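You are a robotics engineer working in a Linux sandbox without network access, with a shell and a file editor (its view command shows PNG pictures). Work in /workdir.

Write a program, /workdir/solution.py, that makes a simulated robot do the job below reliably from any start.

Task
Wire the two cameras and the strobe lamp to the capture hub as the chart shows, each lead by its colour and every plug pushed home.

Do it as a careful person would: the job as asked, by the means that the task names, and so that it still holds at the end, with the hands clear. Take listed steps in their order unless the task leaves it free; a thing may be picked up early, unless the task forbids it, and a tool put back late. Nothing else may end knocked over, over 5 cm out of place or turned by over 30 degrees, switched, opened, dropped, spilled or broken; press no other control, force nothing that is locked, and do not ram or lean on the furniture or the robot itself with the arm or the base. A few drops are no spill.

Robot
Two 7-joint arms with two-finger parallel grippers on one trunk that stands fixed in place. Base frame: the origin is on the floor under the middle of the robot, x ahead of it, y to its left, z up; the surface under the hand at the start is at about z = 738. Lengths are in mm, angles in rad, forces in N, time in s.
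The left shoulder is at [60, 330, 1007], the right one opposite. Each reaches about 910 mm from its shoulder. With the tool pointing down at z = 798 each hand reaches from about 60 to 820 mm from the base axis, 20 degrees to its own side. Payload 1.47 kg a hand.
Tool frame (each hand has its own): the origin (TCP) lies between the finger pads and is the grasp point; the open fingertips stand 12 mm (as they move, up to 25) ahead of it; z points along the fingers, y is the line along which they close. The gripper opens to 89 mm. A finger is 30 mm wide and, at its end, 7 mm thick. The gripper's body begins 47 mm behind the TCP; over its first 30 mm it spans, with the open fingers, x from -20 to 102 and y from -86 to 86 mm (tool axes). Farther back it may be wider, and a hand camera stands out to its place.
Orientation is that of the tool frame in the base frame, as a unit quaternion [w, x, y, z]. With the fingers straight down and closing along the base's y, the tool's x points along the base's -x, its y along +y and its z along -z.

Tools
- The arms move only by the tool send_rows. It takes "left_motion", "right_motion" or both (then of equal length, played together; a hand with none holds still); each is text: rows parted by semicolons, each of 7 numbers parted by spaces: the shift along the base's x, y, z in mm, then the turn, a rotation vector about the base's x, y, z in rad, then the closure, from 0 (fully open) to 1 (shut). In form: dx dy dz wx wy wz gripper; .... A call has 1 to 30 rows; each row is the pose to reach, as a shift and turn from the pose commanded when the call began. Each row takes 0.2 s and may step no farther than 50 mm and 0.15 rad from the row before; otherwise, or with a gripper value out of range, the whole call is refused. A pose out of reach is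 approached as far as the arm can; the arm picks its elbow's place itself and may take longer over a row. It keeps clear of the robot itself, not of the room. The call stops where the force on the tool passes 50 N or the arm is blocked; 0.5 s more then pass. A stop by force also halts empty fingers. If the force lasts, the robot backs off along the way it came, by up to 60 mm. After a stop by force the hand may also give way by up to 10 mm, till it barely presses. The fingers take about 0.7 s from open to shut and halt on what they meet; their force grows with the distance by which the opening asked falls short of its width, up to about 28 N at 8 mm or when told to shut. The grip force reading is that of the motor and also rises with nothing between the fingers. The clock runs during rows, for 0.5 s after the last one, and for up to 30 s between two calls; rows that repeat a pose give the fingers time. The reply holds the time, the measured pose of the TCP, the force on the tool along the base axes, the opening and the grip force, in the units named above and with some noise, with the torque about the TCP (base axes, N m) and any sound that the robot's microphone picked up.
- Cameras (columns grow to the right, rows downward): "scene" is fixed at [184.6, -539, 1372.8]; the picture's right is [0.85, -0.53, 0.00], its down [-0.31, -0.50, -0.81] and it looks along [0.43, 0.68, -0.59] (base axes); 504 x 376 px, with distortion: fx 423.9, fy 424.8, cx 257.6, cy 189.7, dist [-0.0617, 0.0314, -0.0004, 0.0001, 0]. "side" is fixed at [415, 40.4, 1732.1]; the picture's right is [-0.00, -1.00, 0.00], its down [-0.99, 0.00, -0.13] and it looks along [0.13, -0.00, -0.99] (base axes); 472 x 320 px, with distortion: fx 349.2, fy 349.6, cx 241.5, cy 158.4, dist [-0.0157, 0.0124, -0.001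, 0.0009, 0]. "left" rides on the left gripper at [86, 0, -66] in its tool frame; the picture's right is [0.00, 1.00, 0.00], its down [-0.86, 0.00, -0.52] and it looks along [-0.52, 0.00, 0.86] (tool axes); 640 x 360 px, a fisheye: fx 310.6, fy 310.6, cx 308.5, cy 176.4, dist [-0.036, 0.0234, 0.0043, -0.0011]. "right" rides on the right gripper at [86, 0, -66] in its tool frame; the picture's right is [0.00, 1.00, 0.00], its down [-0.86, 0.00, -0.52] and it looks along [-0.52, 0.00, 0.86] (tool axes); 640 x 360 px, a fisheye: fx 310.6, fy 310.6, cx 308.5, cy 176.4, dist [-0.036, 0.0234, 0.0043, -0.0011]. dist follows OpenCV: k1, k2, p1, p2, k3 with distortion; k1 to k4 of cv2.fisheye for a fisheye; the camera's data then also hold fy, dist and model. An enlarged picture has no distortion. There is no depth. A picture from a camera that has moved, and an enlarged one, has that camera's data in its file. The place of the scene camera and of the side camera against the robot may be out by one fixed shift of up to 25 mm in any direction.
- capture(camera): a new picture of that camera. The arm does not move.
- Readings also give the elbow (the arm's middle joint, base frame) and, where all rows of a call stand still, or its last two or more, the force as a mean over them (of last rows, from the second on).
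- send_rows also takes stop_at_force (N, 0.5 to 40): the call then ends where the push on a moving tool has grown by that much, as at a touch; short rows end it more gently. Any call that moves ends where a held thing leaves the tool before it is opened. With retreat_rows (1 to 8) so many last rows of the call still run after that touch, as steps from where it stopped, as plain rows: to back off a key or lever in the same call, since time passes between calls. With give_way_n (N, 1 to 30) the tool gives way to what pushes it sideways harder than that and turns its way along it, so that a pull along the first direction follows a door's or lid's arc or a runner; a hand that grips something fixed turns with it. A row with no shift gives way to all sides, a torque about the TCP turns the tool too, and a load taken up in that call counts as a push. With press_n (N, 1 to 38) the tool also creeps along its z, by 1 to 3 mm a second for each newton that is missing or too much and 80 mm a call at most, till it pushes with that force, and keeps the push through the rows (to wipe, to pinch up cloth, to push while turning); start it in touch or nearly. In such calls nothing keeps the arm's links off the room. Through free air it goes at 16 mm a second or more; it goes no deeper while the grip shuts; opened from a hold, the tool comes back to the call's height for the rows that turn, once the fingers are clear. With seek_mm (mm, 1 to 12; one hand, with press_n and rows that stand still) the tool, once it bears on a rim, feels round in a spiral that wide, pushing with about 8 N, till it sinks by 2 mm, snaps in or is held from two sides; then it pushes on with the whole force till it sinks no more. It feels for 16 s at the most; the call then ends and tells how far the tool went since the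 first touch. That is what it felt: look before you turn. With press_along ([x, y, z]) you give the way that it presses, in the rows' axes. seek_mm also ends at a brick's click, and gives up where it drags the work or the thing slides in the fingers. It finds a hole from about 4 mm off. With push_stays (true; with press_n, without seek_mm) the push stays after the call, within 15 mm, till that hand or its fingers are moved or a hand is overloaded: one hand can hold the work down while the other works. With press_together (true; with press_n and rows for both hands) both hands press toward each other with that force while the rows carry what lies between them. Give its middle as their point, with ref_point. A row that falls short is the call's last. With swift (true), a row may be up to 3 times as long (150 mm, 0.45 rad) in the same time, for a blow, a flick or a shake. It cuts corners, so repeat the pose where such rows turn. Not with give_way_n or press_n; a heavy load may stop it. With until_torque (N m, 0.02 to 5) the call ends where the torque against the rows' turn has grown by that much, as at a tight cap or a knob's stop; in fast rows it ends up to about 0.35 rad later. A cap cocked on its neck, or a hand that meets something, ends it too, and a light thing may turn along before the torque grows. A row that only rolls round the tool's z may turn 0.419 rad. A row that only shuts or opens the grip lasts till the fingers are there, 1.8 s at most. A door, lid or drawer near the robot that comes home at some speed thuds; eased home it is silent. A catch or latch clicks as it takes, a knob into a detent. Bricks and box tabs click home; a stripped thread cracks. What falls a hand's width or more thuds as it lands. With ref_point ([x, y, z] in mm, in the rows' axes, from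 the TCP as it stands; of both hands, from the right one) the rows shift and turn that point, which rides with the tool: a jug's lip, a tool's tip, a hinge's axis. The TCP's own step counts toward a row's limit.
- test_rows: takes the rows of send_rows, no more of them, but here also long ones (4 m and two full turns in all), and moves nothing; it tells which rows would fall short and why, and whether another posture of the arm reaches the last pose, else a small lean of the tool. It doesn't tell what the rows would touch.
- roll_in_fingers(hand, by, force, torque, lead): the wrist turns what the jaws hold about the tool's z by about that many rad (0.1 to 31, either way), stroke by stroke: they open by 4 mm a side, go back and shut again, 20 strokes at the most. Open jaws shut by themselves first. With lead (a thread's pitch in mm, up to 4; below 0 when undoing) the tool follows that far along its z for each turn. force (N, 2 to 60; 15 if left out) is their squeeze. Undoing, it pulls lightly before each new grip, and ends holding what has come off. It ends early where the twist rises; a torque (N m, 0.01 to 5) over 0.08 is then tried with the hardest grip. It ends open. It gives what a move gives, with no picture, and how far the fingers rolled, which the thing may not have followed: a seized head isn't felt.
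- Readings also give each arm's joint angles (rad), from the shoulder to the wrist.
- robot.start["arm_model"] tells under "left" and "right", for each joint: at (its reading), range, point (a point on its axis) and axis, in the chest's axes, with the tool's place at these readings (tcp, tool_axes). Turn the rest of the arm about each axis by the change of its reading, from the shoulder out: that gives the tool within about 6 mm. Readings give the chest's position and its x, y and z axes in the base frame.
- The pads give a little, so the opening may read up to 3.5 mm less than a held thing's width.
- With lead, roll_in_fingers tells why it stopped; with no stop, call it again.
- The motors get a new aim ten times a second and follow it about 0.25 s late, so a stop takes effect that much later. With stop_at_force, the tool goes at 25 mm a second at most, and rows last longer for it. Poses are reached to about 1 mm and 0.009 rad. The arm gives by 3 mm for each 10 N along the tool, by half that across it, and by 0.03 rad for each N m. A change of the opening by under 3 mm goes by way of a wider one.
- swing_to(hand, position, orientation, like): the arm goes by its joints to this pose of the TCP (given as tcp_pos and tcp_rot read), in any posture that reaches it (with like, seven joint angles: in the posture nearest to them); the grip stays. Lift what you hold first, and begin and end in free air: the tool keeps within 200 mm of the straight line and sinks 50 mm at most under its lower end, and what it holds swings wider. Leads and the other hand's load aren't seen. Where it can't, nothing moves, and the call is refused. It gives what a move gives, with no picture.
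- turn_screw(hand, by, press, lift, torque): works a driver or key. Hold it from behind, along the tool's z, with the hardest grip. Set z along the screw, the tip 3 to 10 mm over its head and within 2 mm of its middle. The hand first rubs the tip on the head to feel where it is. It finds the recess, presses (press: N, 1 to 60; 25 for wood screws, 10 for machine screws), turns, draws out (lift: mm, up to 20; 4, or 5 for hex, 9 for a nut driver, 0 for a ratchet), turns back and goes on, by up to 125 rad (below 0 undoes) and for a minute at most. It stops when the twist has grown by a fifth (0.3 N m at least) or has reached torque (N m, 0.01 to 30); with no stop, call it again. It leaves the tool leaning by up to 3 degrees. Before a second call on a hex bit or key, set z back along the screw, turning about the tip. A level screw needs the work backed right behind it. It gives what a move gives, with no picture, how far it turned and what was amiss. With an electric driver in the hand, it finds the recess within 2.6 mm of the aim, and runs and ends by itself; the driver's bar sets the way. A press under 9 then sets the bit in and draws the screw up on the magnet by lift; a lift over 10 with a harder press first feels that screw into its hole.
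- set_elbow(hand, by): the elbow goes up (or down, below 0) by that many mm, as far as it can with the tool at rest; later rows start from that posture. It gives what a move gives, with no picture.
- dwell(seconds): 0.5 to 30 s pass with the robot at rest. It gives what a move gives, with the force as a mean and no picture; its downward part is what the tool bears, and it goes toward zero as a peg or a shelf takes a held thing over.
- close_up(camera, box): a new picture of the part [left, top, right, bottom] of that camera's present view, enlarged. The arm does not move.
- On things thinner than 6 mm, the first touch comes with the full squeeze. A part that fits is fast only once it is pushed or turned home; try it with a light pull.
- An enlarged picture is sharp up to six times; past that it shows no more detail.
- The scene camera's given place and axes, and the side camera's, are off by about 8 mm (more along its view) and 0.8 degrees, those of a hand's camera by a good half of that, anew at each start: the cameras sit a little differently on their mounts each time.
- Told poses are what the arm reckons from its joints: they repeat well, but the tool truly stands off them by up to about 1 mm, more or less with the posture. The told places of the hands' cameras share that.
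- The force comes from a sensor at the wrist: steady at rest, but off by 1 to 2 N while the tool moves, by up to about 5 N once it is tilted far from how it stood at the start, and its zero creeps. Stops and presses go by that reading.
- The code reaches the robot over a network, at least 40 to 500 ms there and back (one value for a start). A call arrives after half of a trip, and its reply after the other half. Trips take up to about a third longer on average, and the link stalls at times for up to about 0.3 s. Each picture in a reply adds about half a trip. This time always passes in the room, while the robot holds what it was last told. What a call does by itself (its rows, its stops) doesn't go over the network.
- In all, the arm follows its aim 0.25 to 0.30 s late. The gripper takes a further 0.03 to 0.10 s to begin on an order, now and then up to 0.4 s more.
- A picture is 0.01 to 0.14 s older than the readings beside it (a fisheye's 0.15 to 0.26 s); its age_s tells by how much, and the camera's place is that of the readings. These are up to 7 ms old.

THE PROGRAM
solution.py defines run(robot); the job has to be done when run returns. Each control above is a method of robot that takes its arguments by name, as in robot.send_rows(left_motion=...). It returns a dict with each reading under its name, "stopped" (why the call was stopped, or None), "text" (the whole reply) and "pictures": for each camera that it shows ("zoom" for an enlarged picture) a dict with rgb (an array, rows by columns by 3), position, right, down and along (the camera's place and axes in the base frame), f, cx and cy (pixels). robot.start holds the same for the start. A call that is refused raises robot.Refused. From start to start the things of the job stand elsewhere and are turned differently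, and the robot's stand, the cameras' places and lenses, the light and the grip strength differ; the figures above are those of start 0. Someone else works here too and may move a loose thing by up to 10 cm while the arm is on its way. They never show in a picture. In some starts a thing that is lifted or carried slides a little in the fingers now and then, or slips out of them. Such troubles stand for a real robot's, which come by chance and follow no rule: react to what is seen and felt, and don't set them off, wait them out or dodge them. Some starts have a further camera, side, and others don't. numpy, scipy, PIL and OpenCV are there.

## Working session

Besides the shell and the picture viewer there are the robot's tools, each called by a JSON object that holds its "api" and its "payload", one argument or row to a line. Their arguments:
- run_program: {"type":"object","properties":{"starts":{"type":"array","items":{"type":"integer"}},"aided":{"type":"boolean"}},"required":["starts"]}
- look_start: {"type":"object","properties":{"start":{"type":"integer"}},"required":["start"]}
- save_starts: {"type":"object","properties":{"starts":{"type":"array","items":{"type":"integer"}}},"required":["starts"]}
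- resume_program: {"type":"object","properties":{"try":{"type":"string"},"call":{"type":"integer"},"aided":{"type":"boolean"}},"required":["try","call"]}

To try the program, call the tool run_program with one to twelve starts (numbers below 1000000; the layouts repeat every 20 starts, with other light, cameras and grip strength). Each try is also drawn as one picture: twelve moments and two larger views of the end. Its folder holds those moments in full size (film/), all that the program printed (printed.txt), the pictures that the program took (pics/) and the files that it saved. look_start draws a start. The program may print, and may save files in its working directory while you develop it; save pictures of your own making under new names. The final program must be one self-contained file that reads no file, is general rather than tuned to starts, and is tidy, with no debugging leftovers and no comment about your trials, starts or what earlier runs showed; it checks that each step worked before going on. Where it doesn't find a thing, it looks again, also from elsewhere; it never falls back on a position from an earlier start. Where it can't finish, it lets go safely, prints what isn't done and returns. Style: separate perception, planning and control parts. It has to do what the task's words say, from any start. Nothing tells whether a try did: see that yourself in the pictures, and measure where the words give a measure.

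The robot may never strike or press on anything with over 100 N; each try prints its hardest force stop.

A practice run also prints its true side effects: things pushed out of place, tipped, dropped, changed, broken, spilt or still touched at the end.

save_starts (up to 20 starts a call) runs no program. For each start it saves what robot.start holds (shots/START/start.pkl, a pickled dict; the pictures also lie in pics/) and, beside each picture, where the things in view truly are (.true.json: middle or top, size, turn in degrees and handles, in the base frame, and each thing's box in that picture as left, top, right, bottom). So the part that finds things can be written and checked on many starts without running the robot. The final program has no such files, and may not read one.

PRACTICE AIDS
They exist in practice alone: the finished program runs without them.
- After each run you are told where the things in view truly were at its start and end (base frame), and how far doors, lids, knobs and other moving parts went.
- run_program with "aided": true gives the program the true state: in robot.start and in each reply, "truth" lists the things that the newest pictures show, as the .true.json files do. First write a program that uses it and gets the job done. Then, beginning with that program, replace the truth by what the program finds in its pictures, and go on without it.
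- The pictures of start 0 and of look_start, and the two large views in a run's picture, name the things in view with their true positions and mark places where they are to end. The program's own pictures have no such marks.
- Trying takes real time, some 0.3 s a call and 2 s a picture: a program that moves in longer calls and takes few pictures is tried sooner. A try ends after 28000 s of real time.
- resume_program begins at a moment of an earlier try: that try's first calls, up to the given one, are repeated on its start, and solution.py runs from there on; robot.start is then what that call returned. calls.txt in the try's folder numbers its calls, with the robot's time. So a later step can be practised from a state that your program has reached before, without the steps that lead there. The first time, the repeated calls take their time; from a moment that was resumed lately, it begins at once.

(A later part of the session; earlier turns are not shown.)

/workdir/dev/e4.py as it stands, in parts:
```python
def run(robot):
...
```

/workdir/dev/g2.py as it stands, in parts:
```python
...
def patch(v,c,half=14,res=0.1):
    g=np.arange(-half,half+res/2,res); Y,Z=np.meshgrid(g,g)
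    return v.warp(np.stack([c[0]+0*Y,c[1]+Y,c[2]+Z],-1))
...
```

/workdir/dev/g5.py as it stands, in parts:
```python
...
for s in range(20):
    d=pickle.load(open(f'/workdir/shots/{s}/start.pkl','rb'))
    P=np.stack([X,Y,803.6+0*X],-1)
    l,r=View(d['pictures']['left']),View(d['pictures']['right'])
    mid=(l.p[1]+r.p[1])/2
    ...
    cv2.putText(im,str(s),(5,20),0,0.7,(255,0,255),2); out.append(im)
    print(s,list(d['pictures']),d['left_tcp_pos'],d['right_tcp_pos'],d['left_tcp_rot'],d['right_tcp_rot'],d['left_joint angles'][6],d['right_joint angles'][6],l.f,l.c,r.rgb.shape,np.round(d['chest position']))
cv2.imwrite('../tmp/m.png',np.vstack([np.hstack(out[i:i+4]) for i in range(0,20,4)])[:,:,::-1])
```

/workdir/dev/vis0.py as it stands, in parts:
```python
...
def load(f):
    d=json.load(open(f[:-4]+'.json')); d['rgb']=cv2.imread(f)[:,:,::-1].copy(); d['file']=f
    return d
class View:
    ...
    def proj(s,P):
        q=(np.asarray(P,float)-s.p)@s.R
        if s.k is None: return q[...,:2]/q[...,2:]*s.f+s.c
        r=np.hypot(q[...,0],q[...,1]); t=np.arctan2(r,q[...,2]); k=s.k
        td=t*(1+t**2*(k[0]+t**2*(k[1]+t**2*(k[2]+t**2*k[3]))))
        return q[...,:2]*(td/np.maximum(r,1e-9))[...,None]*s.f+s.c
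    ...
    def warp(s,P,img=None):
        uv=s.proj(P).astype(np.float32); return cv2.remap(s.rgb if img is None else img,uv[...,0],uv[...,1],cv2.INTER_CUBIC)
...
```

View /workdir/tmp/m.png

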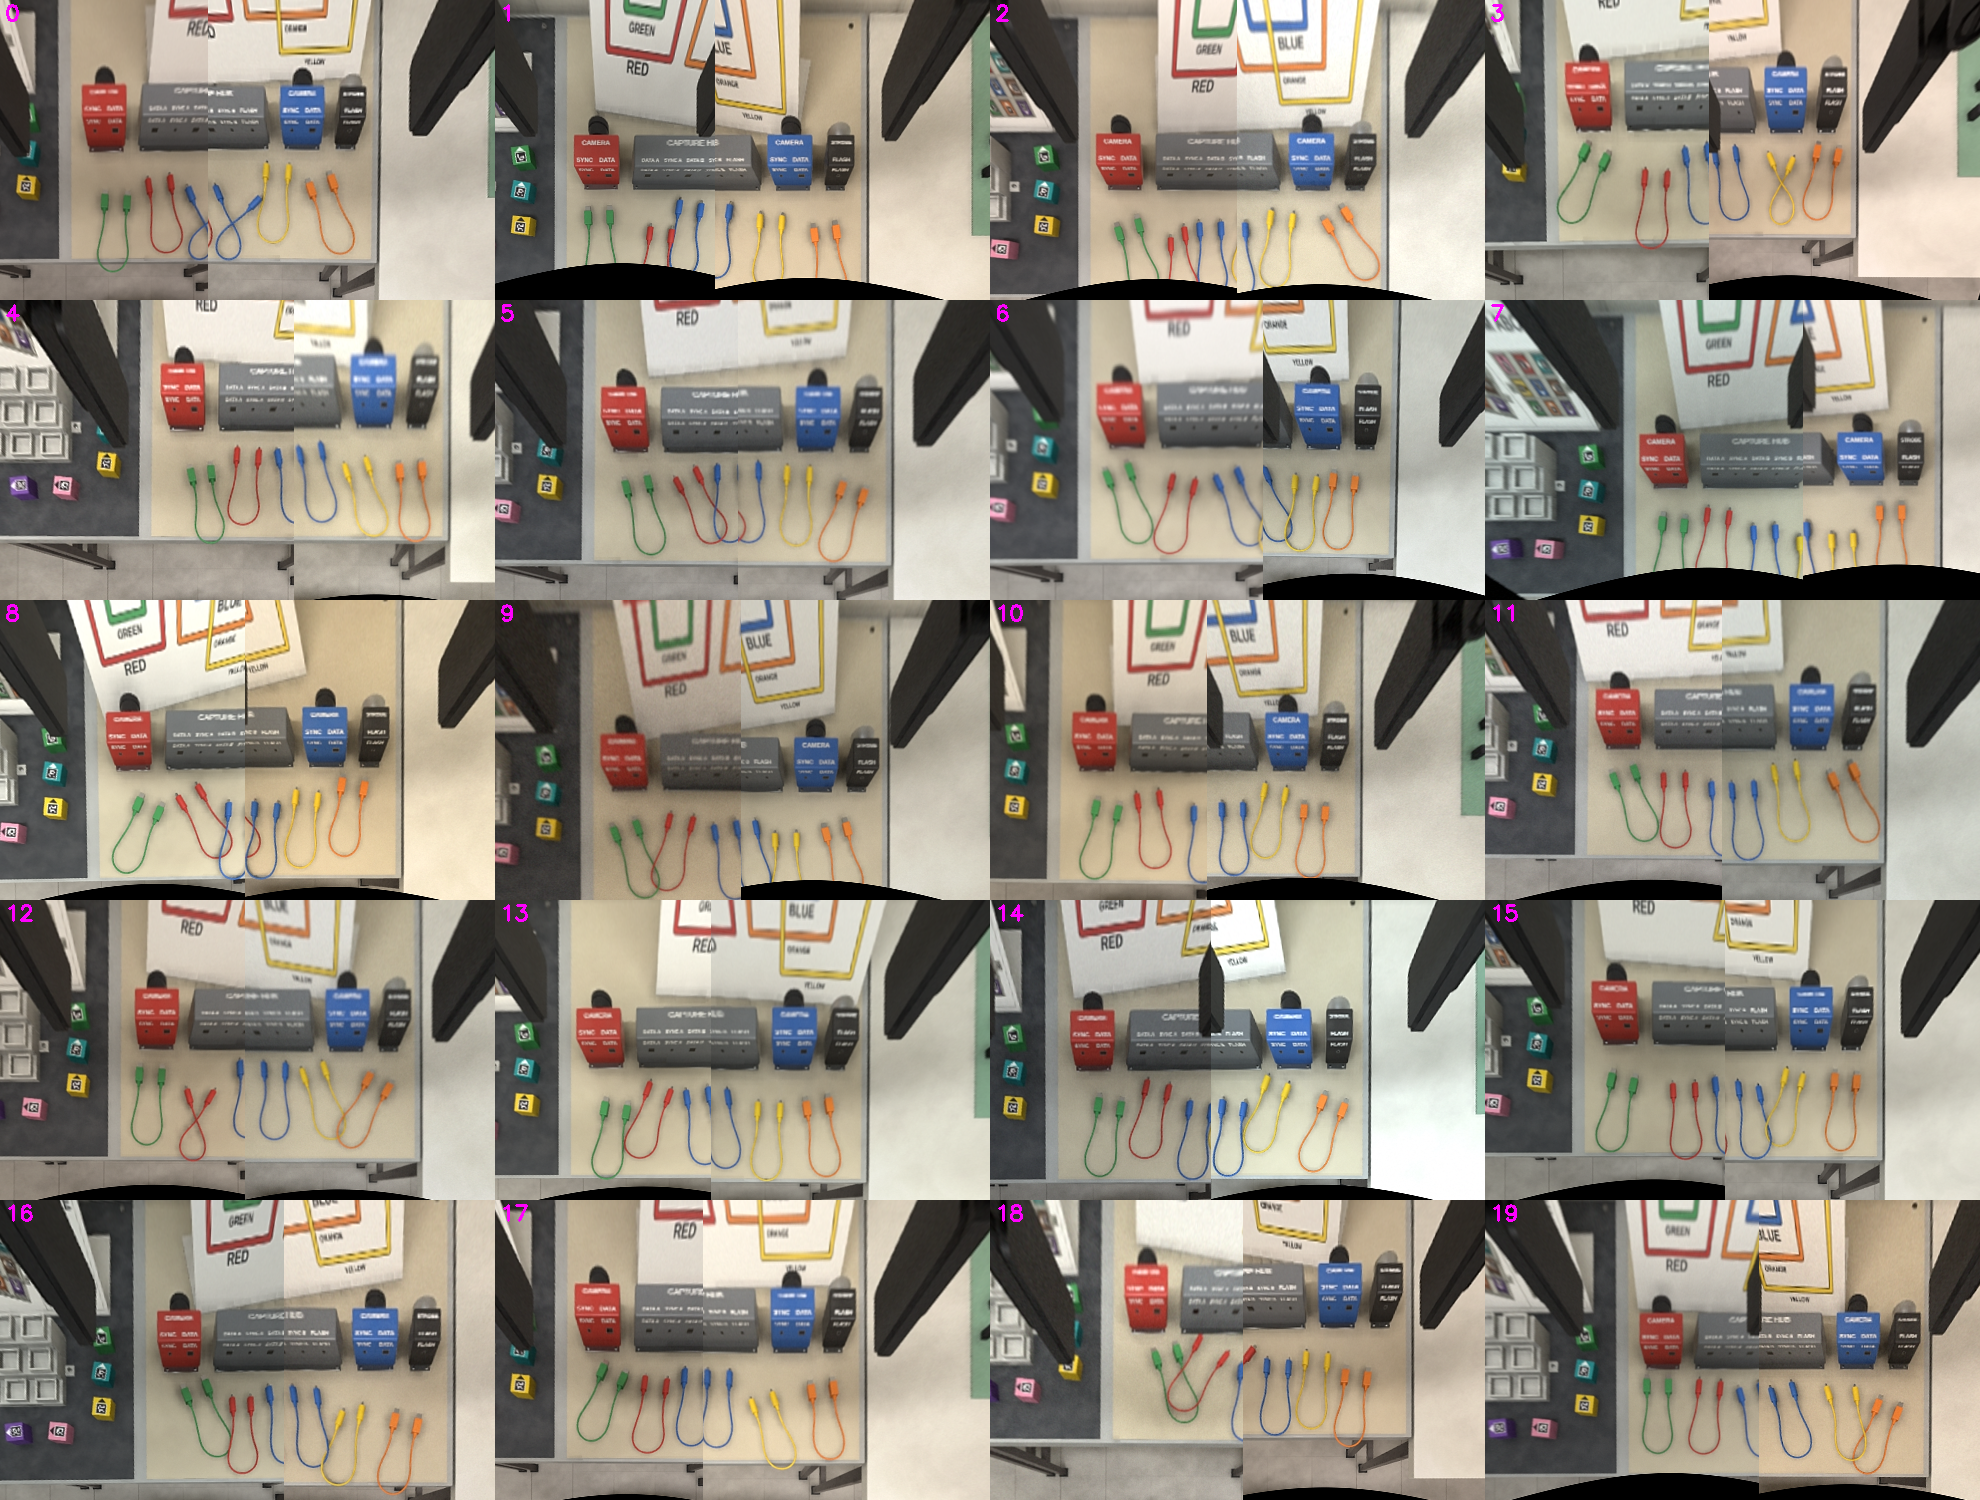

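```bash
cd /workdir/dev; cat > g6.py <<'EOF'
from vis0 import *
import pickle,collections
D=collections.defaultdict(list)
def chroma(c):
    c=np.asarray(c,float); s=c.sum(-1)+30
    return np.stack([(c[...,0]-(c[...,1]+c[...,2])/2)/s,(c[...,1]-c[...,2])*0.866/s],-1)
for s in range(20):
    d=pickle.load(open(f'/workdir/shots/{s}/start.pkl','rb'))
    for h in('left','right'):
        v=View(d['pictures'][h]); th=[t for t in json.load(open(f'/workdir/shots/{s}/pics/000_{h}.true.json'))['things'] if 'plug' in t['name']]
        C=np.array([t['centre'] for t in th]); m=C.mean(0)
        X,Y=np.meshgrid(np.arange(-60,20,4.)+m[0],np.arange(-250,250,4.)+m[1])
        tab=np.median(v.warp(np.stack([X,Y,0*X+740],-1)).reshape(-1,3),0); D['table'].append(np.r_[tab,chroma(tab)])
        for t in th:
            u=v.proj(t['centre'])
            if not(100<u[0]<540 and 10<u[1]<220): continue
            p=v.rgb[int(u[1])-5:int(u[1])+6,int(u[0])-5:int(u[0])+6].reshape(-1,3).astype(float)
            k=np.argsort(-np.linalg.norm(chroma(p)-chroma(tab),axis=1))[:20]; c=np.median(p[k],0)
            a=chroma(c)-chroma(tab); b=chroma(c/tab*np.array([185,170,145]))-chroma([185,170,145]); e=chroma(c/tab*170)
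            D[t['name']].append(np.r_[c,np.hypot(*a),np.degrees(np.arctan2(a[1],a[0])),np.hypot(*b),np.degrees(np.arctan2(b[1],b[0])),np.hypot(*e),np.degrees(np.arctan2(e[1],e[0]))])
np.set_printoptions(suppress=True,precision=2,linewidth=200)
for k,a in D.items(): print(k,len(a)); print(np.percentile(a,[0,50,100],axis=0))
# cable length
mR=np.r_[-1.67,0,-0.28,np.radians([-0.1,0.82,-0.23])]
v=View(load('/workdir/runs/003_start0/pics/021_right.png'),mR)
X,Y=np.meshgrid(np.arange(640,400,-0.25),np.arange(120,-260,-0.25),indexing='ij')
im=v.warp(np.stack([X,Y,0*X+742.],-1)).copy()
for x in range(400,640,20): cv2.putText(im,str(x),(0,(640-x)*4),0,0.4,(0,0,255))
for y in range(-260,120,20): cv2.putText(im,str(y),((120-y)*4,12),0,0.4,(0,0,255))
cv2.imwrite('../tmp/m.png',im[:,:,::-1])
EOF
python3 g6.py
```

```text
table 40
[[152.   133.   113.     0.02   0.03]
 [172.   158.5  135.     0.05   0.04]
 [208.   194.   173.     0.08   0.06]]
red plug 71
[[131.5   46.    39.     0.3   -4.17   0.3   -4.25   0.3   -1.47]
 [164.5   55.    47.     0.33  -2.91   0.33  -2.87   0.33   0.06]
 [197.5   67.5   57.     0.34  -1.04   0.35  -1.44   0.34   1.68]]
green plug 60
[[ 41.    82.5   40.     0.2  139.34   0.2  138.61   0.18 133.87]
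 [ 65.   130.    74.5    0.21 144.98   0.21 144.92   0.2  142.04]
 [ 84.   167.    97.     0.23 146.55   0.22 146.75   0.21 144.22]]
blue plug 72
[[  47.     79.5   130.5     0.31 -144.2     0.31 -142.94    0.31 -139.32]
 [  57.75   96.25  158.      0.33 -142.03    0.33 -142.17    0.33 -138.61]
 [  70.    121.5   205.5     0.34 -139.9     0.35 -141.32    0.34 -137.81]]
yellow plug 71
[[171.5  145.5   36.5    0.24  48.96   0.24  48.71   0.27  51.26]
 [215.5  179.5   47.     0.26  51.05   0.26  50.85   0.29  53.17]
 [250.5  215.5   61.5    0.28  52.03   0.28  52.4    0.31  54.55]]
orange plug 45
[[136.    74.5   25.5    0.27  19.01   0.27  19.95   0.28  24.22]
 [221.5  122.    50.     0.28  21.18   0.29  21.33   0.3   25.53]
 [255.   152.5   69.     0.32  24.08   0.32  23.46   0.34  27.65]]
```

View /workdir/tmp/m.png

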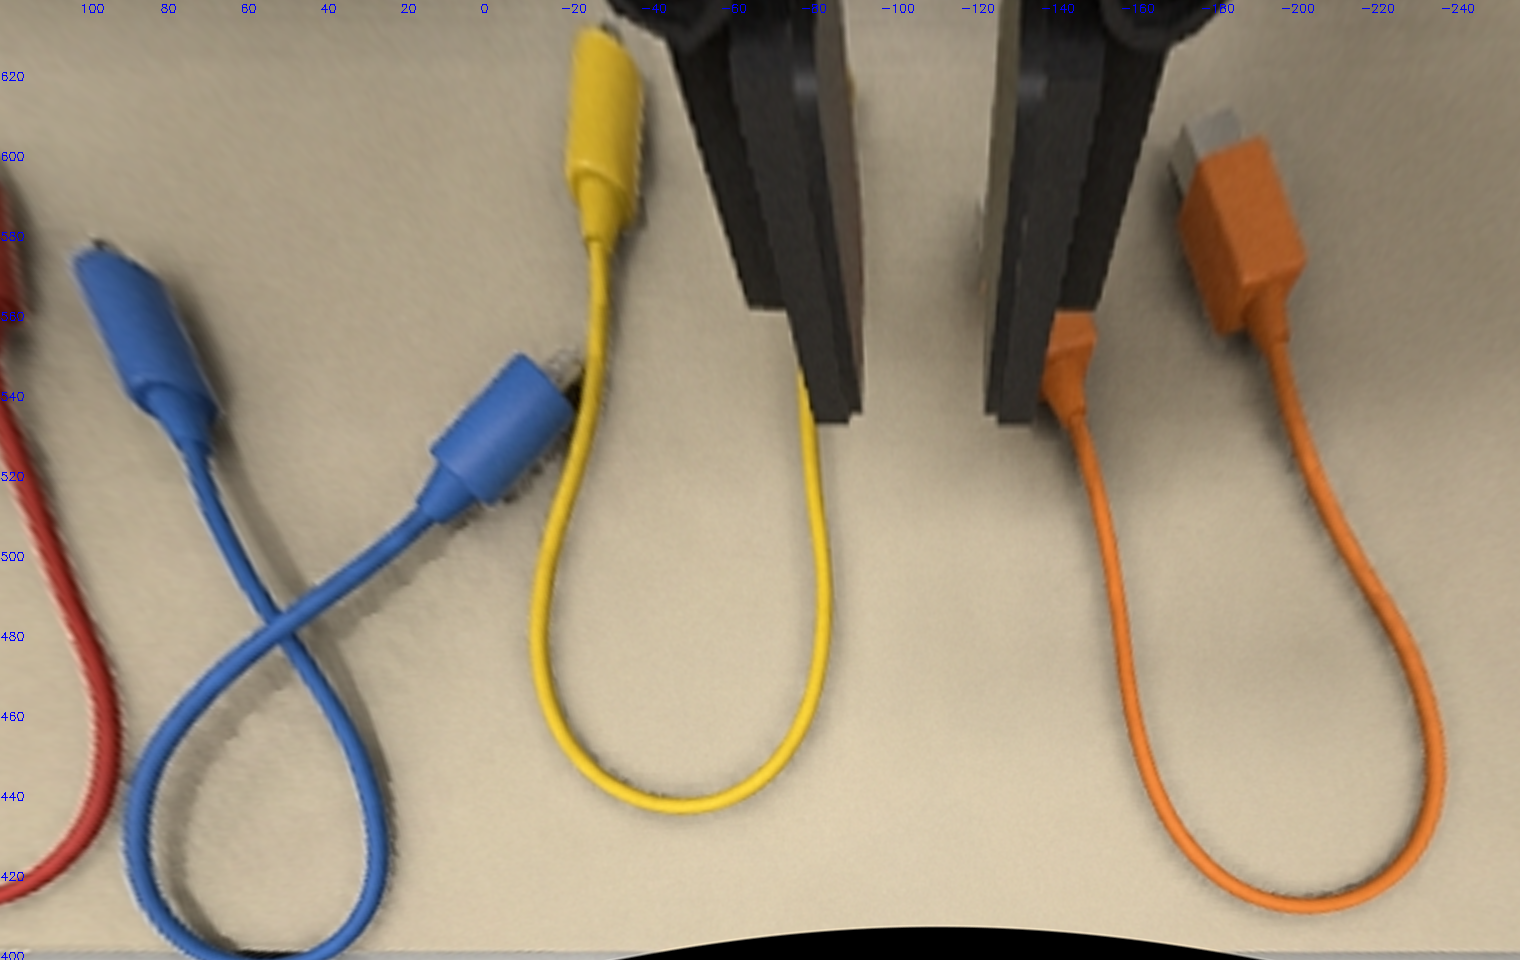

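```bash
cd /workdir/dev; cat > p1_base.py <<'EOF'
"""Wire two cameras and a strobe lamp to the capture hub, as the chart shows.

Parts: the things of the job, perception, planning, control, and run().
Lengths are in mm, angles in rad, forces in N; places are in the base frame.
"""
import itertools
from dataclasses import dataclass

import cv2
import numpy as np
from scipy import ndimage
from scipy.optimize import least_squares
from scipy.spatial.transform import Rotation

# =============================================================================
# The things of the job
# =============================================================================

ROUND, SQUARE = "round", "square"
LEADS = {"red": ROUND, "orange": SQUARE, "yellow": ROUND, "green": SQUARE, "blue": ROUND}

# The devices are screwed down in a row. Places along it count from the hub's middle, to the left.
DEVICES = {  # middle, width
    "red camera": (195.0, 86.0), "hub": (0.0, 236.0), "blue camera": (-195.0, 86.0), "strobe": (-298.0, 52.0)}
DEVICE_DEPTH, DEVICE_HEIGHT, FLANGE = 60.0, 66.0, 11.0
SOCKETS = {  # place, kind; from left to right, as on the chart
    "red camera SYNC": (217.0, ROUND), "red camera DATA": (173.0, SQUARE),
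    "hub DATA A": (88.0, SQUARE), "hub SYNC A": (44.0, ROUND), "hub DATA B": (0.0, SQUARE),
    "hub SYNC B": (-44.0, ROUND), "hub FLASH": (-88.0, ROUND),
    "blue camera SYNC": (-173.0, ROUND), "blue camera DATA": (-217.0, SQUARE),
    "strobe FLASH": (-298.0, ROUND)}
SOCKET_HEIGHT = 38.0
RIM = {ROUND: (7.2, 7.2), SQUARE: (13.75, 9.85)}

# A plug's origin is the middle of its body's front; x runs toward its metal tip.
BODY_LENGTH, BODY_HEIGHT, PLUG_LENGTH = 30.0, 15.0, 42.0
BODY_WIDTH = {ROUND: 15.0, SQUARE: 17.0}
TIP_LENGTH = {ROUND: 10.0, SQUARE: 14.0}
CABLE_LENGTH, CABLE_RADIUS = 320.0, 2.0

TABLE_GUESS = 738.0
UP = np.array([0.0, 0.0, 1.0])


def attitude(yaw=0.0, pitch=0.0, roll=0.0):
    """Axes of a thing that heads along yaw, with its nose raised by pitch."""
    return Rotation.from_euler("ZYX", [yaw, -pitch, roll]).as_matrix()


def wrap(angle):
    return (angle + np.pi) % (2 * np.pi) - np.pi


@dataclass
class Pose:
    at: np.ndarray
    axes: np.ndarray

    def place(self, local):
        return self.at + np.asarray(local, float) @ self.axes.T

    def local(self, points):
        return (np.asarray(points, float) - self.at) @ self.axes

    def __mul__(self, other):
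        return Pose(self.place(other.at), self.axes @ other.axes)

    def inverse(self):
        return Pose(-self.at @ self.axes, self.axes.T)

    def shifted(self, by):
        return Pose(self.at + by, self.axes)

    def nudged(self, step):
        """This pose after a shift and a turn (six numbers) in its own axes."""
        return self * Pose(step[:3], Rotation.from_rotvec(step[3:]).as_matrix())

    def angles(self):
        yaw, pitch, roll = Rotation.from_matrix(self.axes).as_euler("ZYX")
        return np.array([yaw, -pitch, roll])


EOF
cat > p2_see.py <<'EOF'
# =============================================================================
# Perception
# =============================================================================

HUES = {"red": -3.0, "orange": 21.5, "yellow": 51.0, "green": 145.0, "blue": -142.0}
TABLE_TINT = np.array([0.05, 0.04])


def tint(rgb):
    """Colour without its brightness, as a point in a plane."""
    rgb = np.asarray(rgb, np.float32)
    red, green, blue = rgb[..., 0], rgb[..., 1], rgb[..., 2]
    return np.stack([red - (green + blue) / 2, 0.866 * (green - blue)], -1) / (rgb.sum(-1, keepdims=True) + 30)


class View:
    """A picture of a hand camera. mount corrects the camera's told place; ground is the table's tint."""

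    def __init__(self, picture, mount=np.zeros(6), ground=TABLE_TINT):
        self.rgb = np.asarray(picture["rgb"], np.float32)
        axes = np.array([picture["right"], picture["down"], picture["along"]], float).T
        self.told = Pose(np.array(picture["position"], float), Rotation.from_matrix(axes).as_matrix())
        self.camera = self.told.nudged(mount)
        self.focal = np.array([picture["f"], picture.get("fy", picture["f"])])
        self.centre = np.array([picture["cx"], picture["cy"]])
        self.fisheye = picture["dist"] if picture.get("model") == "fisheye" else None
        self.ground = ground
        self._colours = None

    def project(self, points, camera=None):
        seen = (camera or self.camera).local(points)
        if self.fisheye is None:
            flat = seen[..., :2] / np.maximum(seen[..., 2:], 1e-3)
        else:
            radius = np.maximum(np.linalg.norm(seen[..., :2], axis=-1, keepdims=True), 1e-9)
            angle = np.arctan2(radius, seen[..., 2:])
            flat = seen[..., :2] / radius * angle * np.polyval([*self.fisheye[::-1], 1], angle ** 2)
        return flat * self.focal + self.centre

    def shows(self, points, margin=2):
        pixels = self.project(points)
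        return ((pixels >= margin) & (pixels < np.array(self.rgb.shape[1::-1]) - margin)).all(-1)

    def pixels_per_mm(self, point):
        ends = self.project([point, point + self.camera.axes[:, 0]])
        return np.linalg.norm(ends[1] - ends[0])

    def sample(self, image, points):
        return sample(image, self.project(points))

    def colour(self, name):
        """How much each pixel looks like that lead's colour, from 0 to 1."""
        if self._colours is None:
            away = tint(cv2.GaussianBlur(self.rgb, (0, 0), 0.6)) - self.ground
            strength = np.clip((np.linalg.norm(away, axis=-1) - 0.05) / 0.11, 0, 1)
            hue = np.arctan2(away[..., 1], away[..., 0])
            off = np.abs(wrap(hue[..., None] - np.radians(list(HUES.values()))))
            nearest = np.where(off.min(-1) < 0.45, off.argmin(-1), -1)
            self._colours = {key: np.float32(strength * (nearest == index)) for index, key in enumerate(HUES)}
        return self._colours[name]


def sample(image, pixels):
    """The image at a grid (rows, columns, 2) of pixel places."""
    pixels = np.float32(np.clip(pixels, -1e4, 1e4))
    return cv2.remap(image, pixels[..., 0], pixels[..., 1], cv2.INTER_LINEAR)


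def grid(first, second):
    return np.stack(np.meshgrid(first, second, indexing="ij"), -1)


def level_grid(xs, ys, height):
    return np.dstack([grid(xs, ys), np.full((len(xs), len(ys)), height)])


# ---- the row of devices and its sockets ----

def find_row(views, table):
    """Rough pose of the row (the middle socket of the hub, x inward), from the two coloured cameras."""
    step = 2.0
    xs, ys = np.arange(350.0, 950.0, step), np.arange(-600.0, 600.0, step)
    score = 0.0
    for colour in ("red", "blue"):
        middle, width = DEVICES[colour + " camera"]
        size = (int(width / step) | 1, int(DEVICE_DEPTH / step) | 1)
        covers = [np.mean([cv2.blur(view.sample(view.colour(colour), level_grid(
            xs + DEVICE_DEPTH / 2, ys + middle, table + height)), size) for height in (3, DEVICE_HEIGHT)], 0)
            for view in views]
        score = score + np.max(covers, 0) / 2
    if score.max() < 0.65:
        return None
    x, y = ndimage.center_of_mass(np.maximum(score - score.max() + 0.02, 0))
    return Pose(np.array([xs[0] + x * step, ys[0] + y * step, table + SOCKET_HEIGHT]), np.eye(3))


def table_tint(view, row):
    points = row.place(level_grid(np.arange(-200.0, -40, 4), np.arange(-280.0, 220, 4), -SOCKET_HEIGHT))
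    return np.median(tint(view.sample(view.rgb, points))[view.shows(points)], 0)


def rim_points(kind):
    """Points on a socket's light rim, across and up from its middle, and the outward normals there."""
    half = np.array(RIM[kind]) / 2
    if kind == ROUND:
        turn = np.linspace(0, 2 * np.pi, 48, endpoint=False)
        normals = np.stack([np.cos(turn), np.sin(turn)], -1)
        return normals * half, normals
    normals = np.repeat([[1.0, 0], [0, 1], [-1, 0], [0, -1]], 12, 0)
    along = np.tile(np.linspace(-0.8, 0.8, 12), 4)[:, None] * normals[:, ::-1]
    return (normals + along) * half, normals


class SocketPatch:
    """The device's face around a socket's expected pose, seen square on, with thin light lines brought out."""
    PIXEL, HALF_RIM = 0.125, 64

    def __init__(self, view, socket, kind, reach):
        self.socket, self.kind, self.reach = socket, kind, int(reach / self.PIXEL)
        span = np.arange(-self.reach - self.HALF_RIM, self.reach + self.HALF_RIM + 1) * self.PIXEL
        points = socket.place(np.roll(level_grid(span, span, 0.0), 1, -1))
        light = np.log(view.sample(view.rgb, points).min(-1) + 12)
        self.ridge = (cv2.GaussianBlur(light, (0, 0), 1.6) - cv2.GaussianBlur(light, (0, 0), 4.5)) * view.shows(points)
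        stencil = np.zeros((2 * self.HALF_RIM + 1,) * 2, np.float32)
        stencil[tuple((np.round(rim_points(kind)[0] / self.PIXEL).astype(int) + self.HALF_RIM).T)] = 1
        self.scores = cv2.matchTemplate(np.float32(np.clip(self.ridge / 0.04, -1, 1)), stencil / stencil.sum(), cv2.TM_CCORR)

    def locate(self, near=(0.0, 0.0), within=np.inf):
        """The middle of the rim on the expected face, or None."""
        span = np.arange(-self.reach, self.reach + 1) * self.PIXEL
        offsets = grid(span, span)
        scores = np.where(np.linalg.norm(offsets - near, axis=-1) <= within, self.scores, -1)
        if scores.max() < 0.7:
            return None
        offset = offsets.reshape(-1, 2)[scores.argmax()]
        points, normals = rim_points(self.kind)
        steps = np.linspace(-0.7, 0.7, 29)
        places = (points + offset)[:, None] + normals[:, None] * steps[:, None]
        crest = steps[sample(self.ridge, places[..., ::-1] / self.PIXEL + self.reach + self.HALF_RIM).argmax(1)]
        terms = np.hstack([normals, normals ** 2])
        fit = least_squares(lambda x: terms @ x - crest, np.zeros(4), loss="cauchy", f_scale=0.08)
        if np.median(np.abs(fit.fun)) > 0.12:
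            return None
        return self.socket.place([0, *(offset + fit.x[:2])])


def find_sockets(view, sockets, reach):
    """Pixel places of those of the sockets (name: expected pose) that the view shows."""
    patches = {name: SocketPatch(view, pose, SOCKETS[name][1], reach)
               for name, pose in sockets.items() if view.shows(pose.at, 25)}
    if not patches:
        return {}
    together = sum(ndimage.maximum_filter(patch.scores, 17) for patch in patches.values())
    peak = np.unravel_index(ndimage.uniform_filter(together, 9).argmax(), together.shape)
    shared = (np.array(peak) - len(together) // 2) * SocketPatch.PIXEL
    found = {name: patch.locate(shared, 4.0) for name, patch in patches.items()}
    return {name: view.project(point) for name, point in found.items() if point is not None}


def fit_rig(sightings, row, table=None):
    """Camera mount, row pose and socket poses that best explain the sightings [(view, {socket: pixel})]."""
    names = list(SOCKETS)
    places = np.array([[0, SOCKETS[name][0], 0] for name in names])

    def unpack(x):
        fitted = Pose(row.at + x[6:9], attitude(row.angles()[0] + x[9]))
        return x[:6], fitted, dict(zip(names, fitted.place(places + x[10:].reshape(-1, 3))))

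    def misfit(x):
        mount, fitted, points = unpack(x)
        errors = [mount / [4, 4, 4, 0.01, 0.01, 0.01], x[6:10] / [20, 20, 20, 0.05],
                  (x[10:].reshape(-1, 3) / [0.5, 1.0, 0.3]).ravel()]
        for view, pixels in sightings:
            seen = view.project([points[name] for name in pixels], view.told.nudged(mount))
            errors.append((seen - list(pixels.values())).ravel() / (0.001 * view.focal[0]))
        if table is not None:
            errors.append([(fitted.at[2] - SOCKET_HEIGHT - table) / 0.15])
        return np.concatenate(errors)

    fit = least_squares(misfit, np.zeros(10 + 3 * len(names)), loss="soft_l1", f_scale=2.0, x_scale="jac")
    mount, fitted, points = unpack(fit.x)
    return mount, fitted, {name: Pose(point, fitted.axes) for name, point in points.items()}


# ---- plugs ----

def rings(*sections):
    """Corners of a twelve-sided solid of revolution with these (x, radius) sections."""
    turn = np.arange(12) * np.pi / 6
    return np.vstack([np.stack([np.full(12, x), r * np.cos(turn), r * np.sin(turn)], -1) for x, r in sections])


def rounded_box(size, radius):
    ball = np.array([v for v in itertools.product((0, 0.5, 1), repeat=3) if max(v) == 1])
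    corner = np.array(size) / 2 - radius + radius * ball / np.linalg.norm(ball, axis=1, keepdims=True)
    return np.vstack([corner * signs for signs in itertools.product((1, -1), repeat=3)]) - [size[0] / 2, 0, 0]


BODY = {ROUND: rings((0, 6.7), (-0.8, 7.5), (-29.2, 7.5), (-30, 6.7)),
        SQUARE: rounded_box((BODY_LENGTH, BODY_WIDTH[SQUARE], BODY_HEIGHT), 2.0)}
SLEEVE = {ROUND: rings((-BODY_LENGTH, 4.5), (-PLUG_LENGTH, 2.9)),
          SQUARE: rings((-BODY_LENGTH, 5.0), (-PLUG_LENGTH, 3.1))}
CABLE_END = rings((-PLUG_LENGTH, 2.5), (-PLUG_LENGTH - 8, 3.0))


def outline(view, pose, kind):
    """Points (in the plug's axes) that make its coloured outline in the view, and their pixel normals."""
    solids = [BODY[kind], SLEEVE[kind], CABLE_END]
    pixels = [np.float32(view.project(pose.place(solid))) for solid in solids]
    hulls = [cv2.convexHull(p, returnPoints=False).ravel() for p in pixels]
    spacing = 0.9 * view.pixels_per_mm(pose.at)
    points, normals = [], []
    for index in range(2):
        solid, flat, hull = solids[index], pixels[index], hulls[index]
        edges = np.roll(flat[hull], -1, 0) - flat[hull]
        lengths = np.maximum(np.linalg.norm(edges, axis=1), 1e-6)
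        marks = np.arange(0, lengths.sum(), spacing)
        edge = np.searchsorted(np.cumsum(lengths), marks).clip(max=len(hull) - 1)
        part = (1 - (np.cumsum(lengths)[edge] - marks) / lengths[edge])[:, None]
        places = flat[hull[edge]] + part * edges[edge]
        bare = np.array([all(cv2.pointPolygonTest(pixels[other][hulls[other]], tuple(map(float, place)), True) < -0.5 * spacing
                             for other in range(3) if other != index) for place in places])
        points.append(((1 - part) * solid[hull[edge]] + part * solid[np.roll(hull, -1)[edge]])[bare])
        normals.append((edges[edge, ::-1] * [1, -1] / lengths[edge, None])[bare])
    return np.vstack(points), np.vstack(normals)


def find_edges(view, colour, pixels, normals, reach, scale):
    """Along each normal, the pixel at which the colour ends, and whether there is one within reach (mm)."""
    step = 0.5
    side = max(int(0.8 * scale / step), 3)
    count = int(reach * scale / step) + side
    steps = np.arange(-count, count + 1) * step
    places = pixels[:, None] + normals[:, None] * steps[:, None]
    kernel = np.r_[np.ones(side), 0, -np.ones(side)] / side
    fall = ndimage.correlate1d(sample(view.colour(colour), places), kernel, axis=1, mode="nearest")
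    rough = (fall * (1 - 0.4 * np.abs(steps) / steps[-1])).argmax(1)
    change = ndimage.gaussian_filter1d(sample(view.rgb, places), 1.8, axis=1, order=1)
    near = np.abs(np.arange(len(steps)) - rough[:, None]) <= max(0.35 * scale, 1.5) / step
    sharp = np.where(near, (change ** 2).sum(-1), 0) ** 2
    offset = (sharp * steps).sum(1) / np.maximum(sharp.sum(1), 1e-9)
    within = ((places >= 0) & (places <= np.array(view.rgb.shape[1::-1]) - 1)).all((1, 2))
    return pixels + normals * offset[:, None], within & (fall[np.arange(len(rough)), rough] > 0.3)


def fit_plug(views, colour, guess, spread, reaches=(4.0, 2.5, 1.2, 0.7)):
    """The plug's pose that fits its outline in the views, and the share of the outline that agrees.

    spread says how far the pose may well be from the guess, along and about the plug's own axes.
    """
    kind = LEADS[colour]
    middle = Pose(np.array([-BODY_LENGTH / 2, 0, 0]), np.eye(3))
    back = middle.inverse()
    step, share = np.zeros(6), 0.0
    for reach in reaches:
        pose = (guess * middle).nudged(step) * back
        matches, total = [], 0
        for view in views:
            points, normals = outline(view, pose, kind)
            scale = view.pixels_per_mm(pose.at)
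            edges, found = find_edges(view, colour, view.project(pose.place(points)), normals, reach, scale)
            matches.append((view, points[found], normals[found], edges[found], scale))
            total += len(points)

        def gaps(x):
            moved = (guess * middle).nudged(x) * back
            return np.concatenate([((view.project(moved.place(points)) - edges) * normals).sum(1) / scale
                                   for view, points, normals, edges, scale in matches])

        def misfit(x):
            errors = gaps(x) / (0.2 * reach)
            return np.r_[np.sign(errors) * np.sqrt(np.log1p(errors ** 2)), x / spread]

        step = least_squares(misfit, step, x_scale=spread, max_nfev=15).x
        share = np.sum(np.abs(gaps(step)) < 0.35) / total
    return (guess * middle).nudged(step) * back, share


EOF
cat > off.py <<'EOF'
"""offline helpers"""
import json,glob,pickle,sys,time,os,re
exec(open('/workdir/dev/p1_base.py').read()+open('/workdir/dev/p2_see.py').read())
for _f in ('p3_plan.py',):
    if os.path.exists('/workdir/dev/'+_f): exec(open('/workdir/dev/'+_f).read())
np.set_printoptions(suppress=True,precision=2,linewidth=200)
def load(f):
    d=json.load(open(f[:-4]+'.json')); d['rgb']=cv2.imread(f)[:,:,::-1].copy(); return d
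def draw(view,pose,kind,im=None,col=(255,0,255)):
    im=np.uint8(view.rgb).copy() if im is None else im
    for u in view.project(pose.place(outline(view,pose,kind)[0])): cv2.circle(im,tuple(int(round(x*4)) for x in u),4,col,-1,cv2.LINE_AA,2)
    return im
def save(tiles,cols,name='m',w=None):
    tiles=[np.uint8(t) for t in tiles]
    if w: tiles=[cv2.resize(t,(w,int(w*t.shape[0]/t.shape[1])),interpolation=cv2.INTER_AREA) for t in tiles]
    H=max(t.shape[0] for t in tiles); W=max(t.shape[1] for t in tiles)
    out=np.zeros((H*((len(tiles)+cols-1)//cols),W*cols,3),np.uint8)
    for i,t in enumerate(tiles): out[i//cols*H:i//cols*H+t.shape[0],i%cols*W:i%cols*W+t.shape[1]]=t
    cv2.imwrite(f'/workdir/tmp/{name}.png',out[:,:,::-1])
EOF
cat > t1.py <<'EOF'
from off import *
for s in range(20):
    d=pickle.load(open(f'/workdir/shots/{s}/start.pkl','rb')); t=time.time()
    vs=[View(d['pictures'][h]) for h in('left','right')]
    row=find_row(vs,738.)
    print(s,row and row.at,[find_row([v],738.) and find_row([v],738.).at for v in vs],row and [table_tint(v,row) for v in vs],round(time.time()-t,2))
fs=sorted(glob.glob('/workdir/runs/004_start0/pics/*_zoom.png'))
row=Pose(np.array([673,85,776.]),np.eye(3))
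sock={n:Pose(row.place([0,p,0]),row.axes) for n,(p,k) in SOCKETS.items()}
for ff in (fs[:9],fs[9:]):
    t=time.time();S=[]
    for f in ff:
        v=View(load(f)); o=find_sockets(v,sock,12); print(list(o)); S.append((v,o))
    t1=time.time();m,r,so=fit_rig(S,row); print(m[:3],np.degrees(m[3:]),r.at,r.angles(),t1-t,time.time()-t1)
EOF
python3 t1.py
```

```text
0 [668.22  74.61 776.  ] [array([669.08,  74.76, 776.  ]), array([666.58,  70.  , 776.  ])] [array([0.06, 0.04], dtype=float32), array([0.05, 0.04], dtype=float32)] 0.43
1 [567.26  84.04 776.  ] [array([566.22,  81.2 , 776.  ]), array([567.24,  88.95, 776.  ])] [array([0.04, 0.04], dtype=float32), array([0.06, 0.05], dtype=float32)] 0.4
2 [571.15  31.19 776.  ] [array([570.29,  29.02, 776.  ]), array([570.94,  37.04, 776.  ])] [array([0.05, 0.04], dtype=float32), array([0.04, 0.04], dtype=float32)] 0.38
3 [708.34  76.81 776.  ] [None, array([705.72,  72.06, 776.  ])] [array([0.04, 0.04], dtype=float32), array([0.07, 0.04], dtype=float32)] 0.34
4 [722.14 -69.74 776.  ] [array([708.53, -79.97, 776.  ]), array([725.38, -67.09, 776.  ])] [array([0.05, 0.04], dtype=float32), array([0.05, 0.05], dtype=float32)] 0.39
5 [663.11  29.93 776.  ] [array([658.57,  26.13, 776.  ]), array([661.52,  32.66, 776.  ])] [array([0.04, 0.04], dtype=float32), array([0.04, 0.04], dtype=float32)] 0.39
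6 [669.79  26.   776.  ] [array([667.82,  26.08, 776.  ]), array([673.41,  24.82, 776.  ])] [array([0.04, 0.04], dtype=float32), array([0.03, 0.03], dtype=float32)] 0.41
7 [568.93 -69.22 776.  ] [array([568.92, -69.22, 776.  ]), array([572.43, -69.66, 776.  ])] [array([0.01, 0.03], dtype=float32), array([0.04, 0.04], dtype=float32)] 0.41
8 [620.53  27.69 776.  ] [array([616.88,  27.81, 776.  ]), array([622.57,  28.65, 776.  ])] [array([0.04, 0.04], dtype=float32), array([0.07, 0.06], dtype=float32)] 0.41
9 [568.83  30.59 776.  ] [array([570.53,  29.25, 776.  ]), array([563.62,  34.62, 776.  ])] [array([0.07, 0.05], dtype=float32), array([0.05, 0.04], dtype=float32)] 0.39
10 [613.69  79.75 776.  ] [array([610.94,  76.18, 776.  ]), array([615.49,  81.61, 776.  ])] [array([0.06, 0.05], dtype=float32), array([0.04, 0.04], dtype=float32)] 0.39
11 [663.71  21.86 776.  ] [array([660.9,  21.2, 776. ]), array([667.27,  23.17, 776.  ])] [array([0.04, 0.03], dtype=float32), array([0.03, 0.04], dtype=float32)] 0.38
12 [661.13 -23.76 776.  ] [array([660.83, -28.68, 776.  ]), array([660.25, -18.75, 776.  ])] [array([0.06, 0.05], dtype=float32), array([0.04, 0.04], dtype=float32)] 0.39
13 [623.18  78.55 776.  ] [array([623.55,  77.37, 776.  ]), array([624.72,  79.16, 776.  ])] [array([0.05, 0.04], dtype=float32), array([0.04, 0.04], dtype=float32)] 0.38
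14 [618.65  79.97 776.  ] [array([618.24,  79.48, 776.  ]), array([617.29,  78.42, 776.  ])] [array([0.03, 0.03], dtype=float32), array([0.02, 0.03], dtype=float32)] 0.38
15 [671.83  24.27 776.  ] [array([673.12,  26.19, 776.  ]), array([665.53,  19.83, 776.  ])] [array([0.04, 0.04], dtype=float32), array([0.04, 0.04], dtype=float32)] 0.38
16 [620.47 -70.11 776.  ] [array([619.63, -73.58, 776.  ]), array([620.37, -70.19, 776.  ])] [array([0.04, 0.04], dtype=float32), array([0.06, 0.04], dtype=float32)] 0.38
17 [664.86  80.42 776.  ] [array([666.14,  79.55, 776.  ]), array([661.77,  81.01, 776.  ])] [array([0.05, 0.04], dtype=float32), array([0.06, 0.05], dtype=float32)] 0.39
18 [710.2  -25.37 776.  ] [array([705.66, -27.82, 776.  ]), array([710.57, -27.29, 776.  ])] [array([0.05, 0.04], dtype=float32), array([0.06, 0.05], dtype=float32)] 0.38
19 [613.56 -65.87 776.  ] [array([613.52, -65.78, 776.  ]), array([615.08, -73.56, 776.  ])] [array([0.04, 0.04], dtype=float32), array([0.07, 0.05], dtype=float32)] 0.38
['blue camera SYNC', 'blue camera DATA']
['hub FLASH', 'blue camera SYNC']
['blue camera SYNC', 'blue camera DATA']
['blue camera SYNC', 'blue camera DATA']
['hub FLASH', 'blue camera SYNC', 'blue camera DATA']
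['blue camera SYNC', 'blue camera DATA']
['hub FLASH', 'blue camera SYNC', 'blue camera DATA']
['blue camera SYNC', 'blue camera DATA']
['blue camera SYNC', 'blue camera DATA']
[-1.48 -0.3  -0.26] [-0.1   0.81 -0.23] [668.88  79.71 776.82] [-0. -0.  0.] 0.5519421100616455 0.13221383094787598
['red camera DATA', 'hub DATA A']
['red camera SYNC', 'red camera DATA']
['hub DATA A', 'hub SYNC A']
['red camera DATA', 'hub DATA A']
['hub DATA A', 'hub SYNC A']
['red camera DATA', 'hub DATA A']
['red camera SYNC', 'red camera DATA', 'hub DATA A']
['hub DATA A', 'hub SYNC A']
['red camera DATA']
[2.16 1.36 2.45] [0.05 0.14 0.28] [669.28  81.16 778.04] [ 0. -0.  0.] 0.5010063648223877 0.11491870880126953
```

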